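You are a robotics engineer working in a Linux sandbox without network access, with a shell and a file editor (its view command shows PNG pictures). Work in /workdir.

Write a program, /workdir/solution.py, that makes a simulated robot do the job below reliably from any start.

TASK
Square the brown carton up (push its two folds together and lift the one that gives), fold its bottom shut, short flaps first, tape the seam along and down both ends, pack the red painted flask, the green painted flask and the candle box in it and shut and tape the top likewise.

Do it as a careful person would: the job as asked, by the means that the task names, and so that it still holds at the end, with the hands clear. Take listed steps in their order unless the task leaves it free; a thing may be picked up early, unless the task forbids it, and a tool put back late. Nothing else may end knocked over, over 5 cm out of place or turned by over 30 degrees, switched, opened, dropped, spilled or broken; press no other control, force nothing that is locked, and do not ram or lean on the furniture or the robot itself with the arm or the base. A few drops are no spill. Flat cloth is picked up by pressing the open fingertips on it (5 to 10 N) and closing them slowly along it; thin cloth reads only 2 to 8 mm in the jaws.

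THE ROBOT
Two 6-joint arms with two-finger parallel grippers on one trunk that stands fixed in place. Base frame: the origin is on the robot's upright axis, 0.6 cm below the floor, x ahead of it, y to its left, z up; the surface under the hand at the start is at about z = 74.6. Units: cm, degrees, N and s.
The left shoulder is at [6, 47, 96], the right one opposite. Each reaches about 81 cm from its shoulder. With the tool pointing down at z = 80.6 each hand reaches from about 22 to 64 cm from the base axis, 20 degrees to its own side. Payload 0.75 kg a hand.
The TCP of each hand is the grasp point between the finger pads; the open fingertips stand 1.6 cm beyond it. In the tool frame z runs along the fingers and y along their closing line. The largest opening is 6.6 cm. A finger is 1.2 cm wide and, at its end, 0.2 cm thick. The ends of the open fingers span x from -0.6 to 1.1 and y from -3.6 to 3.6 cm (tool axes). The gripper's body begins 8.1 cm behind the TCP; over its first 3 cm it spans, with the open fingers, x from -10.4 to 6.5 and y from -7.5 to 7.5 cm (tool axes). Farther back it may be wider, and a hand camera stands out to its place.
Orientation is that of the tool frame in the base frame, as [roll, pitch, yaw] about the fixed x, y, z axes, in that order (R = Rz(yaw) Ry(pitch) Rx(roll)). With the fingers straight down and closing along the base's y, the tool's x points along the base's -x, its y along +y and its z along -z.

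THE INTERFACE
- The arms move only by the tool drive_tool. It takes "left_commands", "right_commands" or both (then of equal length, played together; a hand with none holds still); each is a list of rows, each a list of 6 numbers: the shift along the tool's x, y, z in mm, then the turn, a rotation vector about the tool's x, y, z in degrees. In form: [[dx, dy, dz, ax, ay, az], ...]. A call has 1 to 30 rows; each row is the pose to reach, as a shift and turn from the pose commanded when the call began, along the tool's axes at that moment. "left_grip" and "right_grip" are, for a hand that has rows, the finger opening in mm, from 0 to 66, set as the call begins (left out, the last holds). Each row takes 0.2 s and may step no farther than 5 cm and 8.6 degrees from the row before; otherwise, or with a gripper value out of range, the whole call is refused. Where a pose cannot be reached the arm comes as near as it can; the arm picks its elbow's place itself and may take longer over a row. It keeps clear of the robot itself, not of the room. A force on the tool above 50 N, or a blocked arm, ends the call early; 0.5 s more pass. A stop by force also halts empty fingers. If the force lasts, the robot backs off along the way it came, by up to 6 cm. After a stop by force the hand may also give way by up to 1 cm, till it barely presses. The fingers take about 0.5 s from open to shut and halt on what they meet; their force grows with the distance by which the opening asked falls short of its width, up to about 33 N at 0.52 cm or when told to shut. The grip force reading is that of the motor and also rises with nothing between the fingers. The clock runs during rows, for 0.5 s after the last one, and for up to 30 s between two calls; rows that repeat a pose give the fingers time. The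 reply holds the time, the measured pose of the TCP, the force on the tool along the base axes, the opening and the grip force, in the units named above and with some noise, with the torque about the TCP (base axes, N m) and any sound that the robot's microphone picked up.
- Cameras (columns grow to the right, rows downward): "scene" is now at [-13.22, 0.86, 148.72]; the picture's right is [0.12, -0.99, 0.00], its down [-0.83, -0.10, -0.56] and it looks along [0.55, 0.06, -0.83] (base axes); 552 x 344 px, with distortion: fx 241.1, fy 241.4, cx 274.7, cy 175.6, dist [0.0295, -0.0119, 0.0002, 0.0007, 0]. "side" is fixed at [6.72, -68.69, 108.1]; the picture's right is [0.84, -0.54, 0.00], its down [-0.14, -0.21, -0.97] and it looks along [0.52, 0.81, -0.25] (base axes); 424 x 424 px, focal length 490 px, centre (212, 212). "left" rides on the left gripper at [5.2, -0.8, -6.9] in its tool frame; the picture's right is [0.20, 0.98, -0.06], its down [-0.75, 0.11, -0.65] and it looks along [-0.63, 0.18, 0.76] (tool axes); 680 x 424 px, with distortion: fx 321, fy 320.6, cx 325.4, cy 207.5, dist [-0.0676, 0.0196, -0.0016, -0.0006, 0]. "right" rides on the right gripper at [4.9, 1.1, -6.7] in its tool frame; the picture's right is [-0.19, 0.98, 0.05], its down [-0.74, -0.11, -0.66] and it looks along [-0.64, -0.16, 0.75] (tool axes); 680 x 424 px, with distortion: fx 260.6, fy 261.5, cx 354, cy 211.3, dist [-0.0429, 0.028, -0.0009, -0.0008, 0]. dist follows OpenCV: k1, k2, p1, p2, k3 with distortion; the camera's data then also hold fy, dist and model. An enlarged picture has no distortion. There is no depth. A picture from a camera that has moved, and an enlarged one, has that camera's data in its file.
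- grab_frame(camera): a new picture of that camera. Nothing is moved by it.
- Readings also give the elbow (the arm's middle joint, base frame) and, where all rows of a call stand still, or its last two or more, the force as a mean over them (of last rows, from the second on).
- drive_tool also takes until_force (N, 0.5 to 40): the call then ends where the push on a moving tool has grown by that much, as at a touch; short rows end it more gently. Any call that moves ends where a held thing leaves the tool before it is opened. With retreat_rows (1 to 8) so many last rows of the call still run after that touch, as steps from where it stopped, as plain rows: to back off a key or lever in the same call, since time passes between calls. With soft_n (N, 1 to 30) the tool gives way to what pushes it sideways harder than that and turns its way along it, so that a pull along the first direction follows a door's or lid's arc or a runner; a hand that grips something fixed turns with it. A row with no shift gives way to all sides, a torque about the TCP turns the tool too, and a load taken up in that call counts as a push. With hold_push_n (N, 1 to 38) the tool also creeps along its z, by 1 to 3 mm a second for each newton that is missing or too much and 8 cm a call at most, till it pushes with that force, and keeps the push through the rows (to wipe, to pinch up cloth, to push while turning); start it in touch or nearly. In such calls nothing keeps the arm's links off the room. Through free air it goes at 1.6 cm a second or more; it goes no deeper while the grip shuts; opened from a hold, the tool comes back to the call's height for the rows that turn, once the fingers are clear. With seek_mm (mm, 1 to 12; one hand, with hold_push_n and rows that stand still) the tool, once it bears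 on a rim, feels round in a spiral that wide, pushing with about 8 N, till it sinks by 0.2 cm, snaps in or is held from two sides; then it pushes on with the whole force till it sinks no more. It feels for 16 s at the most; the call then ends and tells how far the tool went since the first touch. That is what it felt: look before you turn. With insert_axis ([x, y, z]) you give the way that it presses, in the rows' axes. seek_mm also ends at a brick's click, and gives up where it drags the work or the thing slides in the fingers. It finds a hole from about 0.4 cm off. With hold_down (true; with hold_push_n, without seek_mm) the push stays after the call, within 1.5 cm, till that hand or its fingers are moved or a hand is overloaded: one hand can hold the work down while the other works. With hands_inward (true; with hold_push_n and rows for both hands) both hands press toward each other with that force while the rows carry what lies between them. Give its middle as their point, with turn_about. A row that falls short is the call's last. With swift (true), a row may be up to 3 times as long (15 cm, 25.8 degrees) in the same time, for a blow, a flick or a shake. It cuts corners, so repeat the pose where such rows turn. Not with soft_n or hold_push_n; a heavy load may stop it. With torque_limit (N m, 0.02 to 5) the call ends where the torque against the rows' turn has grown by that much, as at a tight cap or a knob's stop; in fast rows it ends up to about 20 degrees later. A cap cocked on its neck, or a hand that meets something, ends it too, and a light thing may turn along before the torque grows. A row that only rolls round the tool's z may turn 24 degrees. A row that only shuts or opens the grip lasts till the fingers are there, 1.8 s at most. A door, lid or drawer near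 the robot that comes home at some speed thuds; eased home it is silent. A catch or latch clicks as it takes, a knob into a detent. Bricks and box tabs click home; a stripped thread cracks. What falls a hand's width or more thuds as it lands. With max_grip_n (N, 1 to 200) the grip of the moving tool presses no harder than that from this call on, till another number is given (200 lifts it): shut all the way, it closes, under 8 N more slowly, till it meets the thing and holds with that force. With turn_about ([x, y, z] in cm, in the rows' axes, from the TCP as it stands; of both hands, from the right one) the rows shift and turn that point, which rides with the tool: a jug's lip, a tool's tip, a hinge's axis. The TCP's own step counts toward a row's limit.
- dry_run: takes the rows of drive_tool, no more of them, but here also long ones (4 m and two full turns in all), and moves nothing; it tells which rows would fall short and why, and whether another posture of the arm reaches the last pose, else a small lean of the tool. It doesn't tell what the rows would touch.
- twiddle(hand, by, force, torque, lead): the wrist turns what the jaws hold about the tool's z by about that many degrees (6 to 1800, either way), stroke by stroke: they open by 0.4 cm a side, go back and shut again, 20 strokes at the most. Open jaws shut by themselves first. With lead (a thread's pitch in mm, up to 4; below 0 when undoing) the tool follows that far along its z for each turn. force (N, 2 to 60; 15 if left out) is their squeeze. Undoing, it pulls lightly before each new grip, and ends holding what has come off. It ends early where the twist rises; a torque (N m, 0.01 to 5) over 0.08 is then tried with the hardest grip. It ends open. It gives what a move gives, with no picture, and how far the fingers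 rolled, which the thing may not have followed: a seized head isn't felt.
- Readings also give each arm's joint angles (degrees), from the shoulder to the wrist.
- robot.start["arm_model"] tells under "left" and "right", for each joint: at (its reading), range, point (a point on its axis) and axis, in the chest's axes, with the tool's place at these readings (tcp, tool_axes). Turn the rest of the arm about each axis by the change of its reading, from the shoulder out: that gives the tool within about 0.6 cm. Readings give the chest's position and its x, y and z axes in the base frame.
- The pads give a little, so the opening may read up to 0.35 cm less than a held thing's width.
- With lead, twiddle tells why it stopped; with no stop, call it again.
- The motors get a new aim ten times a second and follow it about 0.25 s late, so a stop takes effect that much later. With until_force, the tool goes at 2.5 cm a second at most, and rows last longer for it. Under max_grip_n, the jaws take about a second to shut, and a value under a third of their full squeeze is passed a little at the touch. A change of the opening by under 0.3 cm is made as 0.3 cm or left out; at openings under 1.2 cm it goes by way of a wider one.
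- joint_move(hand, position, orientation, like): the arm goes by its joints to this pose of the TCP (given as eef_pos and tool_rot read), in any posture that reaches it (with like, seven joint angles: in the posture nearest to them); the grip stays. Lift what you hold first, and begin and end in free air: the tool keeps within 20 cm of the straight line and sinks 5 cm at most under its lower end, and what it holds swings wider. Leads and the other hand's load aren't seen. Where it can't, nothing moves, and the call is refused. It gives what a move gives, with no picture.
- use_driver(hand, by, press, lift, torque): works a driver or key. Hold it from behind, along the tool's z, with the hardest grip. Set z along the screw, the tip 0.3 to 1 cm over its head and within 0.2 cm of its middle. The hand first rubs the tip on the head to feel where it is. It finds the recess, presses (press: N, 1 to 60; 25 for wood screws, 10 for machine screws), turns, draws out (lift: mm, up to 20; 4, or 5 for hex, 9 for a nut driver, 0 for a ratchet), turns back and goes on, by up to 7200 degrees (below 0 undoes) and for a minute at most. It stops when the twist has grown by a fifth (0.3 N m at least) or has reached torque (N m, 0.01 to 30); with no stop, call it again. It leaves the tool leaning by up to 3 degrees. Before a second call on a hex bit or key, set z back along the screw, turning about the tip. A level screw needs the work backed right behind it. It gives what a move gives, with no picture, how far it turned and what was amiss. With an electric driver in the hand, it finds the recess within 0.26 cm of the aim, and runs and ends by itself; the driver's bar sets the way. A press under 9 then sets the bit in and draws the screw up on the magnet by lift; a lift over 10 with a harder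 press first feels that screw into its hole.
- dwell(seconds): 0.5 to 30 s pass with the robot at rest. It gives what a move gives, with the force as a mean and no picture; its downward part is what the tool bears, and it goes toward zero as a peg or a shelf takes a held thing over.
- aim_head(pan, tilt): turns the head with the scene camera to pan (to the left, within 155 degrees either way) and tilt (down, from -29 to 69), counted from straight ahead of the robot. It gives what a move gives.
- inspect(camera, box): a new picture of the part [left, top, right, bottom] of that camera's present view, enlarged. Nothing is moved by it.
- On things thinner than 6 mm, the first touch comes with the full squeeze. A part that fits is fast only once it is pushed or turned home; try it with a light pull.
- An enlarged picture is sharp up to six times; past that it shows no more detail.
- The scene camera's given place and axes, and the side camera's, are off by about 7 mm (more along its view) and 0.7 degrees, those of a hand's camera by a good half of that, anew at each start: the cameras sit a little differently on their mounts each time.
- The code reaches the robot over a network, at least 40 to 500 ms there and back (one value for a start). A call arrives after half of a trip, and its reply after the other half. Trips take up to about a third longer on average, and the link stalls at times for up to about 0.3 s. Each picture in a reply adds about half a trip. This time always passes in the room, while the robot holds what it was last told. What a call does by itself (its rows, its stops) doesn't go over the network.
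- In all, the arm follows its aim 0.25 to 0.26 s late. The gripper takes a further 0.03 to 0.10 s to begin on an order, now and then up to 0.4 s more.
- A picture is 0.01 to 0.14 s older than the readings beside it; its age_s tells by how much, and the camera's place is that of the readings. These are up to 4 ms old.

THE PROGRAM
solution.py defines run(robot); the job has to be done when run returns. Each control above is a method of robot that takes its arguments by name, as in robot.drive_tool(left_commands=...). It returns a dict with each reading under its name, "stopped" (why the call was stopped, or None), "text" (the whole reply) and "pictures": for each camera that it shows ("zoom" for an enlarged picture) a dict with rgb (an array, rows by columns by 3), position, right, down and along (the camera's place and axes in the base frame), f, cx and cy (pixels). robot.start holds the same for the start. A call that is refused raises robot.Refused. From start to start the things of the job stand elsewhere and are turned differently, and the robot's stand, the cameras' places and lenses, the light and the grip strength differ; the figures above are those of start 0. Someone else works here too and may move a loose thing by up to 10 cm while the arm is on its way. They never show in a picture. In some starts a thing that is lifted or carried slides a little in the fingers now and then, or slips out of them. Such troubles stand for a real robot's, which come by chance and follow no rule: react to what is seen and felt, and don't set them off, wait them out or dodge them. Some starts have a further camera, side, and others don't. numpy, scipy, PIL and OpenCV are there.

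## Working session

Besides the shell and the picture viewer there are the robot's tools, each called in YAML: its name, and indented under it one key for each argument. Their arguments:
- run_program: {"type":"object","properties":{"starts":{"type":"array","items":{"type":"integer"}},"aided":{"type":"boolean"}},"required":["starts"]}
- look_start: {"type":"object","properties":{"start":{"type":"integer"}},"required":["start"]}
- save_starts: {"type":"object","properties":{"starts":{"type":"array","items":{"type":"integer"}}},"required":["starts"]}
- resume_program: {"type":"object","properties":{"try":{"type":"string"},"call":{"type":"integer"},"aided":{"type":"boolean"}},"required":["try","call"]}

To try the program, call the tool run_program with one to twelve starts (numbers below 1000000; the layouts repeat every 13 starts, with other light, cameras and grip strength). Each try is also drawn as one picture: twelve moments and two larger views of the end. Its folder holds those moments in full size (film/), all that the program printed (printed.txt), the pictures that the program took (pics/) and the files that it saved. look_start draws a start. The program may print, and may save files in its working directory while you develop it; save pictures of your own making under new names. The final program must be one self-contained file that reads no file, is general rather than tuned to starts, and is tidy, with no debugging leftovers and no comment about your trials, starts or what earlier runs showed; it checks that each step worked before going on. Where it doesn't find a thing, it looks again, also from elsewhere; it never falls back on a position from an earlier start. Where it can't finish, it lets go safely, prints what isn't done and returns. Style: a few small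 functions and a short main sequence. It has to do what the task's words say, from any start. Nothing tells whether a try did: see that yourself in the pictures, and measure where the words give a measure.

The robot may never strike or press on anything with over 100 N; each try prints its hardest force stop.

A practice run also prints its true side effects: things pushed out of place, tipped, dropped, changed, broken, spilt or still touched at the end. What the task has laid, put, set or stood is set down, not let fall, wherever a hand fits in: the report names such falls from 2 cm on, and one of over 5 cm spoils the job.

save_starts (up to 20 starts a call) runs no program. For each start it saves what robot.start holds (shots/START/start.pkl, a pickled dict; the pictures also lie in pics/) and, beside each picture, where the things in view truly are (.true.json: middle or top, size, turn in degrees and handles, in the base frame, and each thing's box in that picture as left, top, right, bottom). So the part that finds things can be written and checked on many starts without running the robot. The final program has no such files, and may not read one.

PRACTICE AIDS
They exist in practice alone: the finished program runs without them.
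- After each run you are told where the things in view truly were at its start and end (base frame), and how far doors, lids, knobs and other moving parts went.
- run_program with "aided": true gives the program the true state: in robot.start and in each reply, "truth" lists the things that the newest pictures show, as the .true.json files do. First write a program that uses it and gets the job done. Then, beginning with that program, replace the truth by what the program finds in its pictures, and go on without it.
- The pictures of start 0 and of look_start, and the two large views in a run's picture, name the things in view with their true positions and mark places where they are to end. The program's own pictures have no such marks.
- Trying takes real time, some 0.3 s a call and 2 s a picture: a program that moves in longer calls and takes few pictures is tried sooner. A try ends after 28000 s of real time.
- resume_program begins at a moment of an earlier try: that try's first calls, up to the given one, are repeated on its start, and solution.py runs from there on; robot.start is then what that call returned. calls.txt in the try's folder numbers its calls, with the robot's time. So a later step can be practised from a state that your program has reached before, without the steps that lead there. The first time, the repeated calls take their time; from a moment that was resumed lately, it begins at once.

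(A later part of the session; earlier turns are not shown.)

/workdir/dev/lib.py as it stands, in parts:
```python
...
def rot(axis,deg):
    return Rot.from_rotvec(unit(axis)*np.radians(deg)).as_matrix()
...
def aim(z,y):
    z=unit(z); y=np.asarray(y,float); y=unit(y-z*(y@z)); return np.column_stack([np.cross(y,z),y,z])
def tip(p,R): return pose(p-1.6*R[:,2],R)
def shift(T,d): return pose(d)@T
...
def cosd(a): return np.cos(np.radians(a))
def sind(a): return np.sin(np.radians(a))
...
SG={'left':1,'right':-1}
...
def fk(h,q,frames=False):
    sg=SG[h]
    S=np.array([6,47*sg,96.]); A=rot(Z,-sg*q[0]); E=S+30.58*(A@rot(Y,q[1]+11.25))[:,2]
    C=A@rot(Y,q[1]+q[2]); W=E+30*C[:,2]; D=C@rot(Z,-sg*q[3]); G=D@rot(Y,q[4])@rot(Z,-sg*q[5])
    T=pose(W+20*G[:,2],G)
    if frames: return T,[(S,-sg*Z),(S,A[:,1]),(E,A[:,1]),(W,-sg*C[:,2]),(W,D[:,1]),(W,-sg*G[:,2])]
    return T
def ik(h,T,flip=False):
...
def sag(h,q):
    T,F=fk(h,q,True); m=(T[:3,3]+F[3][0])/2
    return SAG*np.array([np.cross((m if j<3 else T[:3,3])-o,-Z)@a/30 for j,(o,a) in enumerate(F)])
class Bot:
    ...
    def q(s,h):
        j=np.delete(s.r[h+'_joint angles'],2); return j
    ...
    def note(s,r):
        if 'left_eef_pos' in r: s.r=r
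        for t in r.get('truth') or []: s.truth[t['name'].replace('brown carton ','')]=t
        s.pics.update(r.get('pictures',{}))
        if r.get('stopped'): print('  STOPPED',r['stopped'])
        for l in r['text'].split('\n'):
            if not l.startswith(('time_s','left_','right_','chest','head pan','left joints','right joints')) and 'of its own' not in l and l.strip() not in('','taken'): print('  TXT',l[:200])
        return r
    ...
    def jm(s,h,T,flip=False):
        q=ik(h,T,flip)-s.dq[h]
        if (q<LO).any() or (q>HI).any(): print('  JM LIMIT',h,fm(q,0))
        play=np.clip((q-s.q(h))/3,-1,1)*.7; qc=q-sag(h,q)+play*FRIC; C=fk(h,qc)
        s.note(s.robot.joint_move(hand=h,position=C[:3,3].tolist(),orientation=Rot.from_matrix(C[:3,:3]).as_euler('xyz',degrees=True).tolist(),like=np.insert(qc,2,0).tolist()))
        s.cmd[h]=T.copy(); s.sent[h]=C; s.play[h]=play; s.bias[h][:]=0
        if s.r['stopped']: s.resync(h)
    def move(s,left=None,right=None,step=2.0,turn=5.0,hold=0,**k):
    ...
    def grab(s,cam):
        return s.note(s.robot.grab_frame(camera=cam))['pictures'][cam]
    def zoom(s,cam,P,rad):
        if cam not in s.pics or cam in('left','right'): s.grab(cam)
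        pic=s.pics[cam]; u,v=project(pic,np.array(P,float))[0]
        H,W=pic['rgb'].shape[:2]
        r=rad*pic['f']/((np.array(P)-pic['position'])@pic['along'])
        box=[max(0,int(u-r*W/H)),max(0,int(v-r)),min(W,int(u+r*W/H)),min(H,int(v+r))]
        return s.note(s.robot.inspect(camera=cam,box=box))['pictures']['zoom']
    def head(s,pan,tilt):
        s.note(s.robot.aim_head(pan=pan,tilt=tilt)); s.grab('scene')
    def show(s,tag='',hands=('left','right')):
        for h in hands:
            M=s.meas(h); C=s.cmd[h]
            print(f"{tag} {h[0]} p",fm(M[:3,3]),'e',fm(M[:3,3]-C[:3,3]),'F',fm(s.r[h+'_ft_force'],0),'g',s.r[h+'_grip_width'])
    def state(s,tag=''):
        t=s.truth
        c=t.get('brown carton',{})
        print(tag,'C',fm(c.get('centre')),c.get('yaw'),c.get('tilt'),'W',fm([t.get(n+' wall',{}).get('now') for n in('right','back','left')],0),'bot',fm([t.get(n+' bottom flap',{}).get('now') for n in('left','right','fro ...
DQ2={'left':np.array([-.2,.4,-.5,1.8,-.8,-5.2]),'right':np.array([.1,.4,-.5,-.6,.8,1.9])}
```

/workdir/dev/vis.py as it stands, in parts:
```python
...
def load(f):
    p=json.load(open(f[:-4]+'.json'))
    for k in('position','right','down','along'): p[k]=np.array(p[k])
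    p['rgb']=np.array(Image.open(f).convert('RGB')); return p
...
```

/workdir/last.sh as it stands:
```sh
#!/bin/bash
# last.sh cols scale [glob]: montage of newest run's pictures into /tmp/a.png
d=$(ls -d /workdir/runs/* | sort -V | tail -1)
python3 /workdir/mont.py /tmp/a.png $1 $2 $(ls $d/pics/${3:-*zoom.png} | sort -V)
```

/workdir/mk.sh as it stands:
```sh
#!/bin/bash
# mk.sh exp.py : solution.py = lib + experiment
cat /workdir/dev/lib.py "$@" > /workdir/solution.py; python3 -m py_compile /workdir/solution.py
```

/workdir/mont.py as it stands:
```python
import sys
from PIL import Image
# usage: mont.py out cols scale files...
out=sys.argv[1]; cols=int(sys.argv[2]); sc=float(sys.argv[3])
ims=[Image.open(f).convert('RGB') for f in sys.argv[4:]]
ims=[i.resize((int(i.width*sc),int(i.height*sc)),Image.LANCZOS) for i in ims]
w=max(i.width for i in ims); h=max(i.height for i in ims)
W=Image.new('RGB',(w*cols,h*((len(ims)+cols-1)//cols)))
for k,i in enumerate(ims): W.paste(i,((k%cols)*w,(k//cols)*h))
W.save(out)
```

View /tmp/a.png

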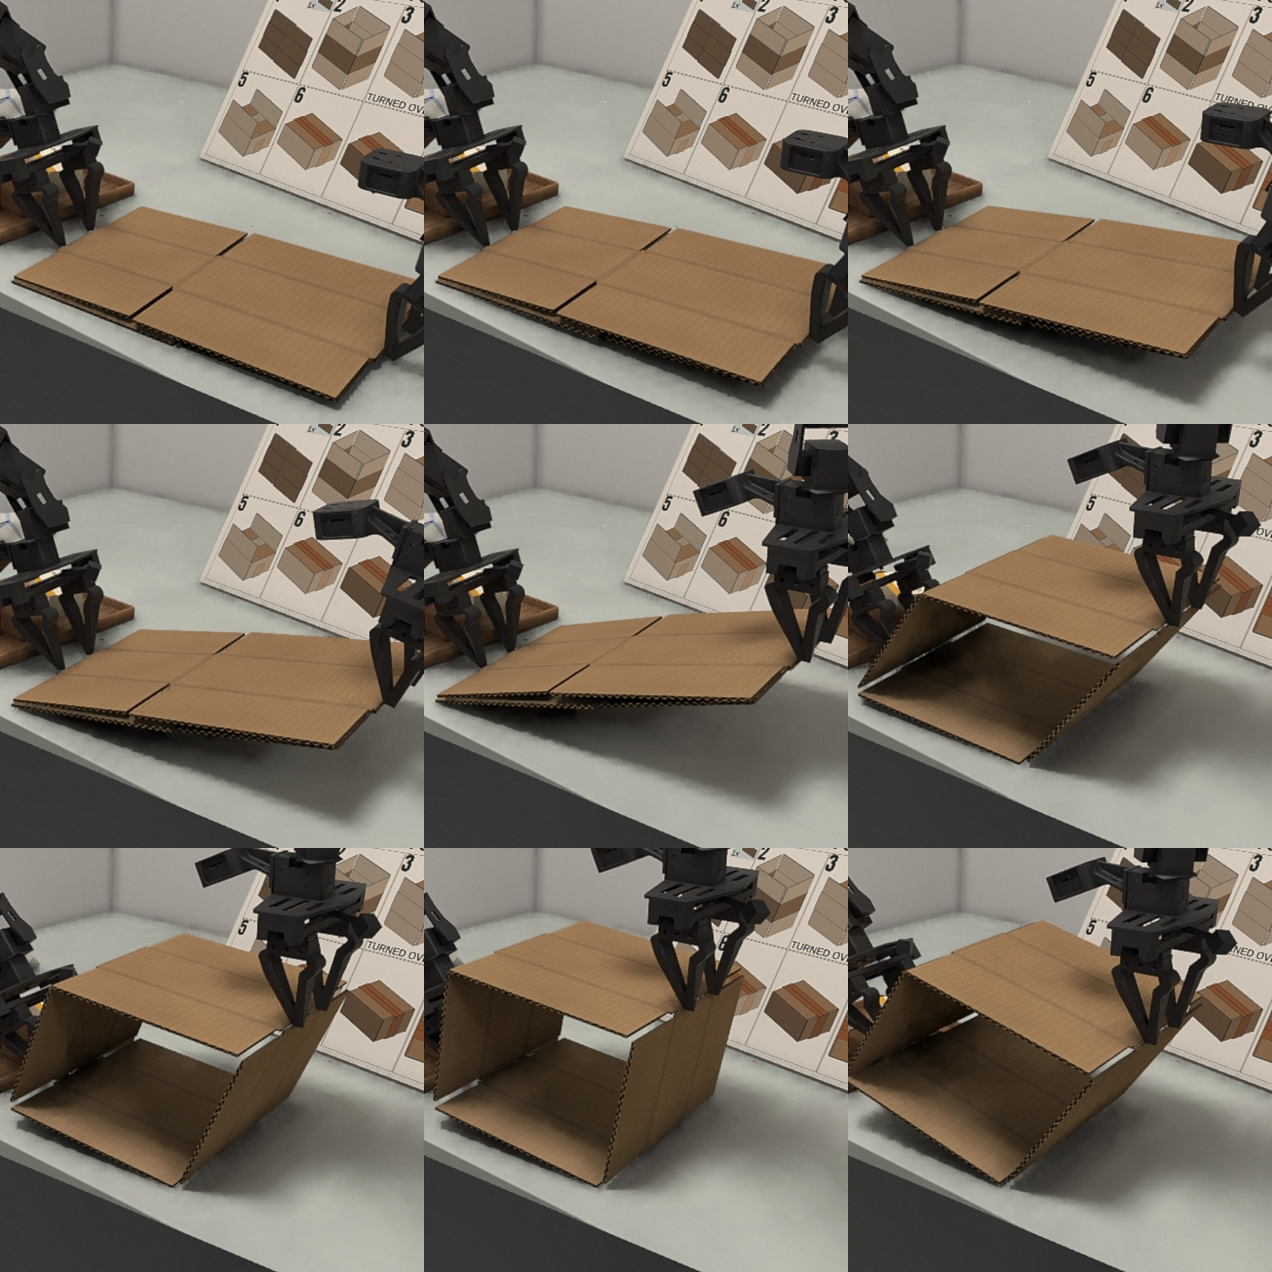

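```bash
cd /workdir && cat > dev/e2.py <<'EOF'
import pickle
def run(robot):
    b=Bot(robot,DQ2); LOG=[]
    t=b.truth['brown carton']; c=np.array(t['centre']); c[2]=t['foot_top_z'][0]
    u=rot(Z,t['yaw'])@X; v=np.cross(Z,u)
    P=lambda a,bb,z: c+a*u+bb*v+z*Z
    b.head(0,52)
    RL=lambda a:aim(u*sind(a)-Z*cosd(a),-v); RR=lambda a:aim(-u*sind(a)-Z*cosd(a),-v)
    def look(tag,pic=True):
        b.show(tag)
        for h in SG: LOG.append((h,ik(h,b.sent[h]),b.q(h),b.r[h+'_ft_force'],b.r[h+'_wrist_torque']))
        if pic: b.zoom('side',P(5,0,8),21); b.state(tag)
    b.jm('left',tip(P(-12,0,15),RL(20))); b.jm('right',tip(P(27.5,0,15),RR(24))); look('a',0)
    b.move(left=tip(P(-11.3,0,3),RL(20)),right=tip(P(27,0,3),RR(24)),left_grip=50,right_grip=50); look('b',0)
    b.move(left=tip(P(-11.3,0,.35),RL(20)),right=tip(P(27,0,.7),RR(24)),step=.5); look('c',0)
    b.move(right=tip(P(22.5,0,.7),RR(24)),step=.5); look('d',0)
    def R(a,ex): return tip(P(9.9+15*cosd(a)+ex+min(a,45)/60,0,.7+15*sind(a)-min(a,45)/40),RR(np.interp(a,[0,20,50],[24,22,0])))
    def L(a): k=np.clip((a-55)/25,0,1); return tip(P(-11.3+k*.3,0,.35+2*k),RL(20+20*k))
    for a,ex in((10,-2.5),(12,-4),(12,-5),(12,-6),(15,-2),(25,-1),(40,-.3),(55,0),(70,0),(85,0),(97,0)):
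        b.move(right=R(a,ex),left=L(a),step=.5); look((a,ex))
    b.move(right=shift(R(90,0),4*u),left=shift(L(90),-1*u+3*Z),step=1)
    look('rel')
    pickle.dump(LOG,open('log.pkl','wb'))
EOF
./mk.sh dev/e2.py
```

```text
(no output)
```

run_program:
  starts: [2]
  aided: true

```text
start 2: the program ran to its end; ended at 37 s after 31 calls; force stops 0; side effects: none; picture: runs/015_start2/film.png
truly, at the start (base frame, cm): brown carton middle [45.2, -2.1, 75.1], turned -90.0 degrees; red painted flask middle [49.3, 22.9, 77.1], turned 73.0 degrees; brown carton inside top [41.2, -2.1, 82.8], turned -90.0 degrees; green painted flask middle [41.1, 27.8, 77.1], turned -84.0 degrees; candle box middle [57.5, 23.0, 77.0], turned -122.0 degrees; order tray middle [49.0, 24.3, 75.8], turned -99.0 degrees; brown carton back bottom flap middle [36.7, -17.1, 76.0], turned to 0.0 degrees (shut 90.0, open 0.0); brown carton front bottom flap middle [36.8, -2.1, 75.1], turned to 0.0 degrees (shut 90.0, open 0.0); brown carton left bottom flap middle [37.2, 0.4, 75.8], turned to 0.0 degrees (shut 90.0, open 0.0); brown carton right bottom flap middle [37.1, -19.6, 75.4], turned to -0.0 degrees (shut 90.0, open 0.0); brown carton back wall middle [45.1, -17.1, 76.0], turned to 178.0 degrees (shut 90.0, open 0.0); brown carton left wall middle [45.2, 0.4, 75.8], turned to 2.0 degrees (shut 90.0, open 0.0); brown carton back top flap middle [53.5, -17.2, 76.0], turned to 0.0 degrees (shut 90.0, open 0.0); brown carton left top flap middle [53.2, 0.3, 75.8], turned to 0.0 degrees (shut 90.0, open 0.0); brown carton front top flap middle [53.6, -2.2, 75.1], turned to 0.0 degrees (shut 90.0, open 0.0); checked cloth middle [71.2, 49.9, 77.0], its own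 corners [[78.0, 49.3, 78.0], [76.5, 41.9, 75.1], [77.1, 43.8, 77.8], [67.5, 60.9, 75.0]], 22% lying open
truly, at the end (base frame, cm): brown carton middle [44.7, -1.4, 75.1], turned -89.0 degrees; red painted flask middle [49.3, 22.9, 77.1], turned 73.0 degrees; brown carton inside top [40.8, -1.5, 82.8], turned -89.0 degrees; green painted flask middle [41.1, 27.8, 77.1], turned -84.0 degrees; candle box middle [57.5, 23.0, 77.0], turned -122.0 degrees; brown carton left wall middle [44.7, 1.1, 75.8], turned to 2.0 degrees (shut 90.0, open 0.0); brown carton left top flap middle [52.7, 1.2, 75.8], turned to 0.1 degrees (shut 90.0, open 0.0); brown carton left bottom flap middle [36.7, 1.0, 75.8], turned to 0.1 degrees (shut 90.0, open 0.0); order tray middle [49.0, 24.3, 75.8], turned -99.0 degrees; brown carton back wall middle [45.0, -16.4, 76.0], turned to 178.0 degrees (shut 90.0, open 0.0); brown carton right wall middle [45.0, -18.9, 75.4], turned to 2.0 degrees (shut 90.0, open 0.0); brown carton front top flap middle [53.1, -1.3, 75.1], turned to -0.0 degrees (shut 90.0, open 0.0); brown carton front bottom flap middle [36.4, -1.6, 75.1], turned to -0.0 degrees (shut 90.0, open 0.0); brown carton back top flap middle [53.4, -16.3, 76.0], turned to 0.1 degrees (shut 90.0, open 0.0); brown carton back bottom flap middle [36.6, -16.5, 76.0], turned to 0.2 degrees (shut 90.0, open 0.0); brown carton right bottom flap middle [37.0, -19.1, 75.4], turned to 0.0 degrees (shut 90.0, open 0.0)
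truly, parts that move: brown carton back bottom flap turns from 90 (shut) to 0 (open) degrees: 0 at the start, 0 to 0.2 on the way, 0.2 at the end; brown carton front bottom flap turns from 90 (shut) to 0 (open) degrees: 0 at the start, 0 to 0 on the way, -0 at the end; brown carton left bottom flap turns from 90 (shut) to 0 (open) degrees: 0 at the start, 0 to 0.1 on the way, 0.1 at the end; brown carton right bottom flap turns from 90 (shut) to 0 (open) degrees: -0 at the start, -0 to -0 on the way, 0 at the end; brown carton back wall turns from 90 (shut) to 0 (open) degrees: 178 at the start, 178 to 178 on the way, 178 at the end; brown carton left wall turns from 90 (shut) to 0 (open) degrees: 2 at the start, 2 to 2 on the way, 2 at the end; brown carton back top flap turns from 90 (shut) to 0 (open) degrees: 0 at the start, 0 to 0.1 on the way, 0.1 at the end; brown carton left top flap turns from 90 (shut) to 0 (open) degrees: 0 at the start, 0 to 0.1 on the way, 0.1 at the end
 e -0.1,-0.0,-0.3 F 2,0,2 g 5.0
c l p 45.1,9.9,76.5 e -0.1,0.1,-0.2 F 1,0,2 g 5.0
c r p 44.9,-29.8,76.8 e -0.3,-0.0,-0.3 F 1,0,3 g 5.0
d l p 45.6,10.5,76.5 e 0.4,0.7,-0.3 F 1,4,4 g 5.0
d r p 45.7,-26.6,76.7 e 0.5,-1.3,-0.4 F -5,-8,2 g 5.0
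(10, -2.5) l p 45.6,10.5,76.5 e 0.4,0.7,-0.3 F 1,3,4 g 5.0
(10, -2.5) r p 45.6,-26.3,79.1 e 0.4,-1.3,-0.4 F 0,-5,-6 g 5.0
(10, -2.5) C 45.2,-0.6,75.8 -90.0 4 W 2,178,2 bot 0,-0,0,0 top 0,-,0,0
(12, -4) l p 46.0,11.1,76.3 e 0.8,1.3,-0.5 F -0,6,3 g 5.0
(12, -4) r p 46.1,-25.7,79.5 e 0.9,-2.2,-0.4 F -5,-10,-0 g 5.0
(12, -4) C 45.6,0.0,75.9 -90.0 5 W 2,178,2 bot 0,-0,0,0 top 0,-,0,0
(12, -5) l p 46.2,11.4,76.2 e 1.0,1.7,-0.5 F -1,8,4 g 5.0
(12, -5) r p 46.4,-25.4,79.4 e 1.2,-2.9,-0.5 F -5,-13,2 g 5.0
(12, -5) C 45.9,0.4,75.9 -90.0 4 W 2,178,2 bot 0,-0,0,0 top 0,-,0,0
(12, -6) l p 46.3,11.6,76.2 e 1.1,1.8,-0.5 F -0,9,6 g 5.0
(12, -6) r p 46.8,-25.2,79.4 e 1.6,-3.8,-0.5 F -6,-18,3 g 5.0
(12, -6) C 46.1,0.5,75.9 -89.0 4 W 2,178,2 bot 0,-0,0,0 top 0,-,0,0
(15, -2) l p 46.2,11.5,76.2 e 1.0,1.8,-0.5 F -0,8,6 g 5.0
(15, -2) r p 45.0,-25.5,80.2 e -0.2,-0.1,-0.4 F 8,3,-5 g 5.0
(15, -2) C 45.5,0.3,76.1 -92.0 6 W 2,178,2 bot 0,-0,0,0 top 0,-,0,0
(25, -1) l p 44.7,9.7,76.3 e -0.5,-0.0,-0.5 F -1,0,3 g 5.0
(25, -1) r p 45.2,-25.5,82.8 e -0.0,0.1,-0.1 F 0,0,-5 g 5.0
(25, -1) C 44.7,-1.4,75.4 -89.0 2 W 2,178,2 bot 0,0,-0,0 top 0,0,-0,0
(40, -0.3) l p 44.7,9.7,76.3 e -0.5,-0.0,-0.5 F -2,1,2 g 5.0
(40, -0.3) r p 45.3,-24.1,85.9 e 0.1,-0.0,0.1 F -4,-2,-3 g 5.0
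(40, -0.3) C 44.7,-1.4,75.4 -89.0 2 W 2,178,2 bot 0,0,-0,0 top 0,0,-0,0
(55, 0) l p 44.7,9.7,76.3 e -0.5,-0.0,-0.5 F -2,1,2 g 5.0
(55, 0) r p 45.1,-21.5,88.2 e -0.1,-0.1,-0.2 F -7,-4,0 g 5.0
(55, 0) C 44.7,-1.4,75.4 -89.0 2 W 2,178,2 bot 0,0,-0,0 top 0,0,-0,0
(70, 0) l p 45.0,10.0,77.5 e -0.2,0.2,-0.3 F 7,-5,-5 g 5.0
(70, 0) r p 45.3,-18.1,90.0 e 0.1,-0.2,-0.2 F -8,-6,-1 g 5.0
(70, 0) C 44.7,-1.4,75.1 -89.0 0 W 2,178,2 bot 0,0,-0,0 top 0,0,-0,0
(85, 0) l p 45.0,10.0,78.3 e -0.2,0.1,-0.2 F 5,-4,-4 g 5.0
(85, 0) r p 45.2,-14.2,90.9 e 0.0,-0.1,-0.1 F -8,-6,-2 g 5.0
(85, 0) C 44.7,-1.4,75.1 -89.0 0 W 2,178,2 bot 0,0,-0,0 top 0,0,-0,0
(97, 0) l p 45.0,10.0,78.3 e -0.2,0.0,-0.1 F 6,-4,-5 g 5.0
(97, 0) r p 45.3,-11.1,90.8 e 0.1,-0.2,-0.2 F -9,-7,-2 g 5.0
(97, 0) C 44.7,-1.4,75.1 -89.0 0 W 2,178,2 bot 0,0,-0,0 top 0,0,-0,0
rel l p 45.0,11.0,81.2 e -0.2,0.0,-0.3 F 7,-3,-5 g 5.0
rel r p 45.3,-16.8,90.9 e 0.1,-0.1,-0.2 F 10,7,-0 g 5.0
rel C 44.7,-1.4,75.1 -89.0 0 W 2,178,2 bot 0,0,-0,0 top 0,0,-0,0
```

```bash
cd /workdir && ./last.sh 4 .75
```

```text
(no output)
```

View /tmp/a.png

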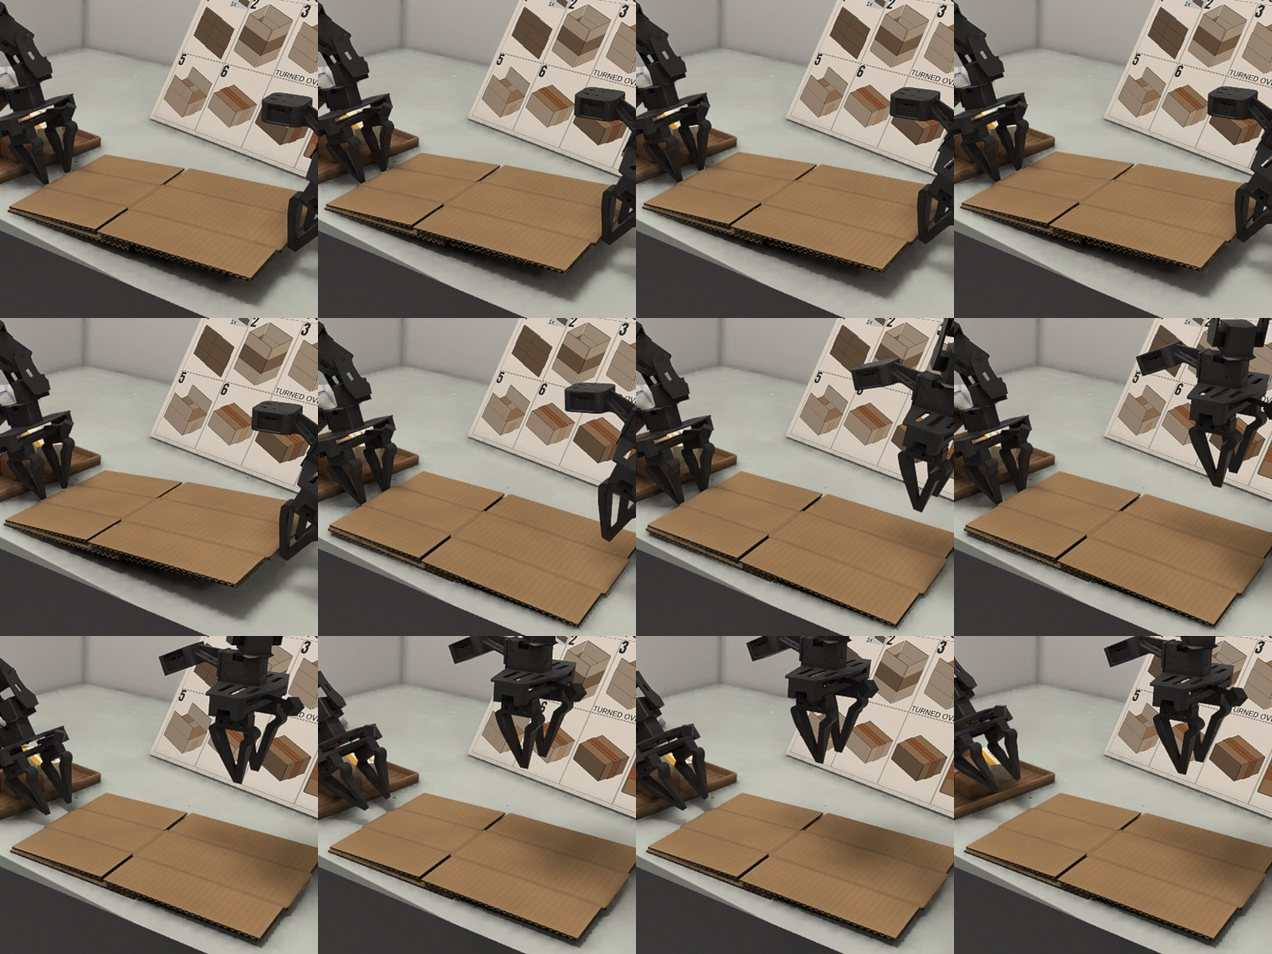

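```bash
cd /workdir && cut -c1-90 runs/014_start2/calls.txt; cat > dev/an4.py <<'EOF'
import sys,pickle; sys.path.insert(0,'dev')
from lib import *
L=pickle.load(open('runs/015_start2/log.pkl','rb'))
D=[];Tq=[]
for h,qc,q,F,M in L:
    T,fr=fk(h,q,True)
    tq=np.array([ (np.cross(T[:3,3]-o,F)+100*np.array(M))@a for o,a in fr])
    D.append(q-qc);Tq.append(tq)
D=np.array(D);Tq=np.array(Tq)
for j in range(6):
    A=np.c_[Tq[:,j],np.ones(len(D))]; x=np.linalg.lstsq(A,D[:,j],rcond=None)[0]
    print(j,'Ncm/deg',1/x[0],'off',x[1],'rms',np.std(A@x-D[:,j]),'range',D[:,j].min(),D[:,j].max())
EOF
python3 dev/an4.py
```

```text
1 1.2 s aim_head
2 1.4 s grab_frame
3 3.6 s joint_move
4 6.4 s joint_move
5 8.4 s drive_tool
6 10.3 s drive_tool
7 12.7 s drive_tool
8 12.9 s inspect
9 14.4 s drive_tool
10 14.5 s inspect
11 16.4 s drive_tool
12 16.6 s inspect
13 18.5 s drive_tool
14 18.6 s inspect
15 21.6 s drive_tool
16 21.7 s inspect
17 24.1 s drive_tool
18 24.2 s inspect
19 26.1 s drive_tool
20 26.3 s inspect
21 28.2 s drive_tool
22 28.3 s inspect
23 30.2 s drive_tool
24 30.3 s inspect
0 Ncm/deg 123.99281306955572 off 0.08018467945471167 rms 0.4526340740353349 range -4.790343644297025 0.2898425934926596
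1 Ncm/deg 294.1695323246563 off 0.7885386179917419 rms 0.6008155995393107 range 0.014413482409473488 2.090996291643446
2 Ncm/deg 481.94212980580727 off 0.48815705005572385 rms 0.16522514780494055 range -0.2001155477270089 1.39280086020878
3 Ncm/deg 166.01036940286164 off -0.12681821267215812 rms 0.22632135251374122 range -1.50572740406529 0.5656654119548392
4 Ncm/deg -2691.6702433560613 off -0.11009614103163737 rms 0.20591014289906465 range -0.641170632366439 0.34142486847181175
5 Ncm/deg 15.667665141005045 off -0.12270050182669873 rms 0.4456083012291629 range -2.5563207337581417 0.640142613594179
```

```bash
cd /workdir && cat > dev/e7.py <<'EOF'
def run(robot):
    b=Bot(robot,DQ2)
    b.move(right=shift(b.cmd['right'],3*Z),left=shift(b.cmd['left'],.6*Z+.5*Y))
    b.grab('scene'); b.state('free')
    t=b.truth['brown carton']; c=np.array(t['centre']); c[2]=74.9
    u=rot(Z,t['yaw'])@X; v=np.cross(Z,u)
    P=lambda a,bb,z: c+a*u+bb*v+z*Z
    RL=lambda a:aim(u*sind(a)-Z*cosd(a),-v); RR=lambda a:aim(-u*sind(a)-Z*cosd(a),-v)
    def look(tag,pic=True):
        b.show(tag,['right']); b.zoom('side',P(0,0,8),18); b.state(tag)
    look(0)
    b.move(right=tip(P(20,0,13),RR(45)),left=tip(P(-11.3,0,2.5),RL(38)))
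    b.move(right=tip(P(18.5,0,10.5),RR(45)))
    for a in(75,90,100):
        b.move(right=tip(P(10.8+12.5*cosd(a),0,12.5*sind(a)),RR(45)),step=.7); look(a)
        b.move(right=shift(b.cmd['right'],3*u)); look('rel')
EOF
./mk.sh dev/e7.py
```

```text
(no output)
```

resume_program:
  try: "014_start2"
  call: 18
  aided: true

```text
start 2: the program ran to its end; ended at 41 s after 18 calls; force stops 0; side effects: carton right is still touched; carton left is still touched; picture: runs/016_start2/film.png
truly, at the start (base frame, cm): brown carton middle [45.2, -2.1, 75.1], turned -90.0 degrees; red painted flask middle [49.3, 22.9, 77.1], turned 73.0 degrees; brown carton inside top [41.2, -2.1, 82.8], turned -90.0 degrees; green painted flask middle [41.1, 27.8, 77.1], turned -84.0 degrees; candle box middle [57.5, 23.0, 77.0], turned -122.0 degrees; order tray middle [49.0, 24.3, 75.8], turned -99.0 degrees; brown carton back bottom flap middle [36.7, -17.1, 76.0], turned to 0.0 degrees (shut 90.0, open 0.0); brown carton front bottom flap middle [36.8, -2.1, 75.1], turned to 0.0 degrees (shut 90.0, open 0.0); brown carton left bottom flap middle [37.2, 0.4, 75.8], turned to 0.0 degrees (shut 90.0, open 0.0); brown carton right bottom flap middle [37.1, -19.6, 75.4], turned to -0.0 degrees (shut 90.0, open 0.0); brown carton back wall middle [45.1, -17.1, 76.0], turned to 178.0 degrees (shut 90.0, open 0.0); brown carton left wall middle [45.2, 0.4, 75.8], turned to 2.0 degrees (shut 90.0, open 0.0); brown carton back top flap middle [53.5, -17.2, 76.0], turned to 0.0 degrees (shut 90.0, open 0.0); brown carton left top flap middle [53.2, 0.3, 75.8], turned to 0.0 degrees (shut 90.0, open 0.0); brown carton front top flap middle [53.6, -2.2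, 75.1], turned to 0.0 degrees (shut 90.0, open 0.0); checked cloth middle [71.2, 49.9, 77.0], its own corners [[78.0, 49.3, 78.0], [76.5, 41.9, 75.1], [77.1, 43.8, 77.8], [67.5, 60.9, 75.0]], 22% lying open
truly, at the end (base frame, cm): brown carton middle [44.4, 0.2, 77.2], turned -91.0 degrees; red painted flask middle [49.3, 22.9, 77.1], turned 73.0 degrees; brown carton inside top [40.4, -1.3, 84.7], turned -91.0 degrees; green painted flask middle [41.1, 27.8, 77.1], turned -84.0 degrees; candle box middle [57.5, 23.0, 77.0], turned -122.0 degrees; brown carton right wall middle [44.2, -9.9, 82.8], turned to 101.0 degrees (shut 90.0, open 0.0); brown carton left wall middle [44.4, 10.0, 86.9], turned to 101.0 degrees (shut 90.0, open 0.0); brown carton right top flap middle [52.2, -10.0, 82.9], turned to -0.0 degrees (shut 90.0, open 0.0); brown carton right bottom flap middle [36.2, -9.8, 82.7], turned to 0.8 degrees (shut 90.0, open 0.0); brown carton left top flap middle [52.4, 9.9, 87.0], turned to 0.0 degrees (shut 90.0, open 0.0); brown carton left bottom flap middle [36.4, 10.1, 86.9], turned to 0.0 degrees (shut 90.0, open 0.0); brown carton back wall middle [44.3, -0.1, 92.6], turned to 79.0 degrees (shut 90.0, open 0.0); order tray middle [49.0, 24.3, 75.8], turned -99.0 degrees; brown carton front top flap middle [52.8, 0.1, 77.3], turned to 0.5 degrees (shut 90.0, open 0.0); brown carton front bottom flap middle [36.0, 0.3, 77.2], turned to 1.2 degrees (shut 90.0, open 0.0); brown carton back top flap middle [52.6, -0.2, 92.6], turned to 0.0 degrees (shut 90.0, open 0.0)
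truly, parts that move: brown carton back bottom flap turns from 90 (shut) to 0 (open) degrees: 0 at the start, 0 to 0 on the way, 0 at the end; brown carton front bottom flap turns from 90 (shut) to 0 (open) degrees: 0 at the start, 0 to 3.3 on the way, 1.2 at the end; brown carton left bottom flap turns from 90 (shut) to 0 (open) degrees: 0 at the start, 0 to 0 on the way, 0 at the end; brown carton right bottom flap turns from 90 (shut) to 0 (open) degrees: -0 at the start, -0 to 0.9 on the way, 0.8 at the end; brown carton back wall turns from 90 (shut) to 0 (open) degrees: 178 at the start, 68.7 to 178 on the way, 79 at the end; brown carton left wall turns from 90 (shut) to 0 (open) degrees: 2 at the start, 2 to 111.3 on the way, 101 at the end; brown carton back top flap turns from 90 (shut) to 0 (open) degrees: 0 at the start, 0 to 0 on the way, 0 at the end; brown carton left top flap turns from 90 (shut) to 0 (open) degrees: 0 at the start, 0 to 0 on the way, 0 at the end
free C 45.4,-0.1,77.0 -90.0 3 W 65,115,65 bot 0,-0,0,0 top 0,-0,-,0
0 r p 45.6,-17.5,91.5 e -0.6,1.1,-0.8 F 1,-1,-4 g 5.0
0 C 45.4,-0.1,77.0 -90.0 3 W 65,115,65 bot 0,-0,0,0 top 0,-0,-,0
75 r p 47.9,-16.6,89.8 e 2.5,-1.3,1.7 F -1,-18,28 g 5.0
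75 C 45.4,1.3,77.1 -91.0 11 W 76,104,76 bot 0,-0,0,0 top 0,-0,0,0
rel r p 46.7,-18.6,88.9 e 1.3,-0.3,0.8 F 9,-6,8 g 4.9
rel C 45.4,1.3,77.3 -92.0 12 W 67,113,67 bot 0,1,3,0 top 0,-0,0,0
90 r p 47.6,-11.9,91.2 e 2.2,0.2,2.7 F -1,-9,21 g 4.86
90 C 45.3,1.3,77.2 -92.0 12 W 96,84,96 bot 0,1,1,0 top 0,-0,0,0
rel r p 46.9,-14.8,90.7 e 1.5,0.3,2.2 F 9,-3,16 g 4.86
rel C 45.3,1.3,77.3 -92.0 12 W 84,96,84 bot 0,1,2,0 top 0,-0,0,0
100 r p 46.7,-8.6,90.9 e 1.3,1.3,2.6 F -2,-4,10 g 4.9
100 C 44.8,0.9,77.3 -92.0 12 W 111,69,111 bot 0,1,1,0 top 0,-0,0,0
rel r p 44.4,-11.5,87.6 e -1.0,1.3,-0.7 F 7,4,-4 g 5.0
rel C 44.4,0.2,77.2 -91.0 12 W 101,79,101 bot 0,1,1,0 top 0,-0,0,0
```

```bash
cd /workdir && ./last.sh 4 .75
```

```text
(no output)
```

View /tmp/a.png

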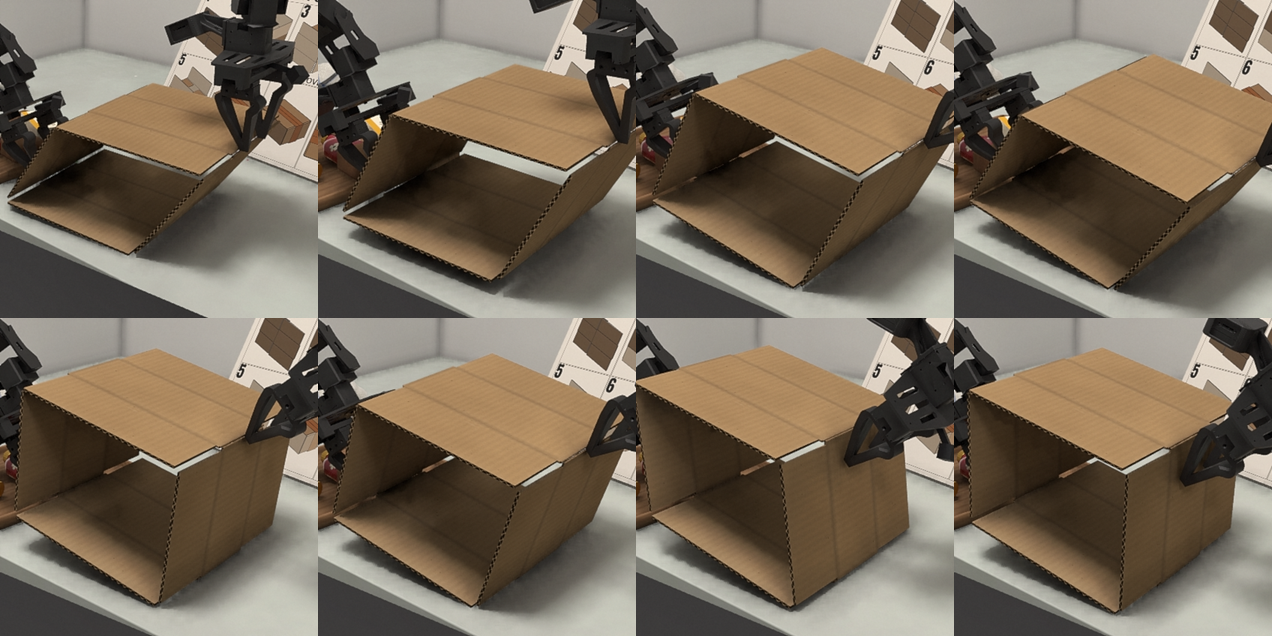

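```bash
cd /workdir && cat > dev/e7.py <<'EOF'
def run(robot):
    b=Bot(robot,DQ2)
    b.move(right=shift(b.cmd['right'],3*Z-5*Y))
    b.move(left=shift(b.cmd['left'],6*Z+3*Y))
    b.grab('scene'); b.state('free')
    t=b.truth['brown carton']; c=np.array(t['centre']); c[2]=74.9
    u=rot(Z,t['yaw'])@X; v=np.cross(Z,u)
    P=lambda a,bb,z: c+a*u+bb*v+z*Z
    RL=lambda a:aim(u*sind(a)-Z*cosd(a),-v); RR=lambda a:aim(-u*sind(a)-Z*cosd(a),-v)
    def look(tag,pic=True):
        b.show(tag); b.zoom('side',P(0,0,8),18); b.state(tag)
    b.jm('left',tip(P(-12,0,7),RL(42))); b.jm('right',tip(P(21,0,13),RR(60)))
    look(0)
    b.move(right=tip(P(19.5,0,10.5),RR(60)),left=tip(P(-11.2,0,2.5),RL(42)))
    for a in(75,90,98):
        b.move(right=tip(P(10.4+12.5*cosd(a),0,12.5*sind(a)),RR(60)),step=.7); look(a)
        b.move(right=shift(b.cmd['right'],5*u)); look('rel')
    b.move(left=shift(b.cmd['left'],10*Z+3*Y))
EOF
./mk.sh dev/e7.py
```

```text
(no output)
```

resume_program:
  try: "014_start2"
  call: 18
  aided: true

```text
start 2: the program ran to its end; ended at 48 s after 21 calls; force stops 0; side effects: none; picture: runs/017_start2/film.png
truly, at the start (base frame, cm): brown carton middle [45.2, -2.1, 75.1], turned -90.0 degrees; red painted flask middle [49.3, 22.9, 77.1], turned 73.0 degrees; brown carton inside top [41.2, -2.1, 82.8], turned -90.0 degrees; green painted flask middle [41.1, 27.8, 77.1], turned -84.0 degrees; candle box middle [57.5, 23.0, 77.0], turned -122.0 degrees; order tray middle [49.0, 24.3, 75.8], turned -99.0 degrees; brown carton back bottom flap middle [36.7, -17.1, 76.0], turned to 0.0 degrees (shut 90.0, open 0.0); brown carton front bottom flap middle [36.8, -2.1, 75.1], turned to 0.0 degrees (shut 90.0, open 0.0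); brown carton left bottom flap middle [37.2, 0.4, 75.8], turned to 0.0 degrees (shut 90.0, open 0.0); brown carton right bottom flap middle [37.1, -19.6, 75.4], turned to -0.0 degrees (shut 90.0, open 0.0); brown carton back wall middle [45.1, -17.1, 76.0], turned to 178.0 degrees (shut 90.0, open 0.0); brown carton left wall middle [45.2, 0.4, 75.8], turned to 2.0 degrees (shut 90.0, open 0.0); brown carton back top flap middle [53.5, -17.2, 76.0], turned to 0.0 degrees (shut 90.0, open 0.0); brown carton left top flap middle [53.2, 0.3, 75.8], turned to 0.0 degrees (shut 90.0, open 0.0); brown carton front top flap middle [53.6, -2.2, 75.1], turned to 0.0 degrees (shut 90.0, open 0.0); checked cloth middle [71.2, 49.9, 77.0], its own corners [[78.0, 49.3, 78.0], [76.5, 41.9, 75.1], [77.1, 43.8, 77.8], [67.5, 60.9, 75.0]], 22% lying open
truly, at the end (base frame, cm): brown carton middle [44.9, -1.6, 75.1], turned -91.0 degrees; red painted flask middle [49.3, 22.9, 77.1], turned 73.0 degrees; brown carton inside top [41.0, -1.6, 82.8], turned -91.0 degrees; green painted flask middle [41.1, 27.8, 77.1], turned -84.0 degrees; candle box middle [57.5, 23.0, 77.0], turned -122.0 degrees; brown carton back wall middle [44.7, -16.2, 79.2], turned to 165.7 degrees (shut 90.0, open 0.0); brown carton back bottom flap middle [36.3, -16.0, 79.2], turned to -0.0 degrees (shut 90.0, open 0.0); brown carton back top flap middle [53.1, -16.3, 79.2], turned to 0.0 degrees (shut 90.0, open 0.0); brown carton right bottom flap middle [36.7, -18.8, 77.0], turned to -0.0 degrees (shut 90.0, open 0.0); brown carton left wall middle [45.0, 1.2, 77.3], turned to 14.3 degrees (shut 90.0, open 0.0); order tray middle [49.0, 24.3, 75.8], turned -99.0 degrees; brown carton left bottom flap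 middle [37.0, 1.3, 77.3], turned to -0.0 degrees (shut 90.0, open 0.0); brown carton left top flap middle [53.0, 1.0, 77.3], turned to 0.0 degrees (shut 90.0, open 0.0); brown carton front bottom flap middle [36.5, -1.5, 75.1], turned to 0.7 degrees (shut 90.0, open 0.0); red tape gun middle [47.0, -41.7, 77.8], turned -9.0 degrees; leaflet middle [81.5, -10.0, 88.2], turned -105.0 degrees
truly, parts that move: brown carton back bottom flap turns from 90 (shut) to 0 (open) degrees: 0 at the start, 0 to 0 on the way, -0 at the end; brown carton front bottom flap turns from 90 (shut) to 0 (open) degrees: 0 at the start, 0 to 0.7 on the way, 0.7 at the end; brown carton left bottom flap turns from 90 (shut) to 0 (open) degrees: 0 at the start, 0 to 0 on the way, -0 at the end; brown carton right bottom flap turns from 90 (shut) to 0 (open) degrees: -0 at the start, -0 to -0 on the way, -0 at the end; brown carton back wall turns from 90 (shut) to 0 (open) degrees: 178 at the start, 120.9 to 178 on the way, 165.7 at the end; brown carton left wall turns from 90 (shut) to 0 (open) degrees: 2 at the start, 2 to 59.2 on the way, 14.3 at the end; brown carton back top flap turns from 90 (shut) to 0 (open) degrees: 0 at the start, 0 to 0 on the way, 0 at the end; brown carton left top flap turns from 90 (shut) to 0 (open) degrees: 0 at the start, 0 to 0 on the way, 0 at the end
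free C 44.9,-1.6,75.1 -91.0 0 W 14,166,14 bot -0,-0,1,-0 top 0,-0,1,0
0 l p 45.1,11.3,83.2 e -0.0,-0.2,0.1 F 1,0,3 g 5.0
0 r p 44.4,-23.9,88.2 e -0.1,0.1,-0.5 F 7,1,-3 g 5.0
0 C 44.9,-1.6,75.1 -91.0 0 W 14,166,14 bot -0,-0,1,-0 top 0,-0,1,0
75 l p 45.2,10.8,78.5 e 0.1,0.1,-0.1 F -5,3,3 g 5.0
75 r p 44.8,-16.6,87.9 e 0.1,-0.0,0.1 F -2,-2,-1 g 5.0
75 C 44.9,-1.6,75.1 -91.0 0 W 14,166,14 bot -0,-0,1,-0 top 0,-0,1,0
rel l p 45.2,10.8,78.5 e 0.1,0.1,-0.1 F -5,4,4 g 5.0
rel r p 44.4,-21.6,87.7 e -0.1,0.0,-0.1 F 6,3,-5 g 5.0
rel C 44.9,-1.6,75.1 -91.0 0 W 14,166,14 bot -0,-0,1,-0 top 0,-0,1,0
90 l p 45.2,10.8,78.5 e 0.1,0.1,-0.1 F -5,3,3 g 5.0
90 r p 44.7,-13.4,88.0 e 0.1,0.0,-0.2 F -5,-3,2 g 5.0
90 C 44.9,-1.6,75.1 -91.0 0 W 14,166,14 bot -0,-0,1,-0 top 0,-0,1,0
rel l p 45.2,10.8,78.5 e 0.1,0.1,-0.1 F -4,3,4 g 5.0
rel r p 44.6,-18.5,88.2 e 0.0,-0.1,-0.0 F 7,3,-5 g 5.0
rel C 44.9,-1.6,75.1 -91.0 0 W 14,166,14 bot -0,-0,1,-0 top 0,-0,1,0
98 l p 45.2,10.8,78.5 e 0.1,0.1,-0.1 F -4,4,4 g 5.0
98 r p 44.8,-11.7,87.9 e 0.1,-0.0,-0.2 F -6,-4,2 g 5.0
98 C 44.9,-1.6,75.1 -91.0 0 W 14,166,14 bot -0,-0,1,-0 top 0,-0,1,0
rel l p 45.2,10.8,78.5 e 0.1,0.1,-0.1 F -5,4,2 g 5.0
rel r p 44.7,-16.6,87.9 e 0.0,0.0,-0.2 F 8,3,-5 g 5.0
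rel C 44.9,-1.6,75.1 -91.0 0 W 14,166,14 bot -0,-0,1,-0 top 0,-0,1,0
```

```bash
cd /workdir
cat > dev/e7.py <<'EOF'
def assume(b,h,T):
    q=ik(h,T)-b.dq[h]; b.cmd[h]=T; b.sent[h]=fk(h,q-sag(h,q))
def run(robot):
    b=Bot(robot,DQ2)
    c=np.array([45.2,-2.1,74.9]); u=-Y; v=X
    P=lambda a,bb,z: c+a*u+bb*v+z*Z
    RL=lambda a:aim(u*sind(a)-Z*cosd(a),-v); RR=lambda a:aim(-u*sind(a)-Z*cosd(a),-v)
    assume(b,'right',tip(P(9.75,0,13.45),RR(0))); assume(b,'left',tip(P(-11,0,2.35),RL(38)))
    def look(tag,pic=True):
        b.show(tag,['right']); b.zoom('side',P(-3,0,8),18); b.state(tag)
    b.move(left=[tip(P(-12.5,0,2.35),RL(38)),tip(P(-17,0,8),RL(38)),tip(P(-28,0,18),RL(38))],step=1); look('left away')
    for a in(105,120,135):
        b.move(right=tip(P(8.5+15*cosd(a),0,15*sind(a)-.5),RR(0)),step=.7); look(a)
    for a in(120,105,90):
        b.move(right=tip(P(8.5+15*cosd(a),0,15*sind(a)+.5),RR(0)),step=.7); look(a)
    b.move(right=shift(b.cmd['right'],5*Z)); look('rel')
    b.note(robot.dwell(seconds=20)); look('20s')
EOF
./mk.sh dev/e7.py
```

```text
(no output)
```

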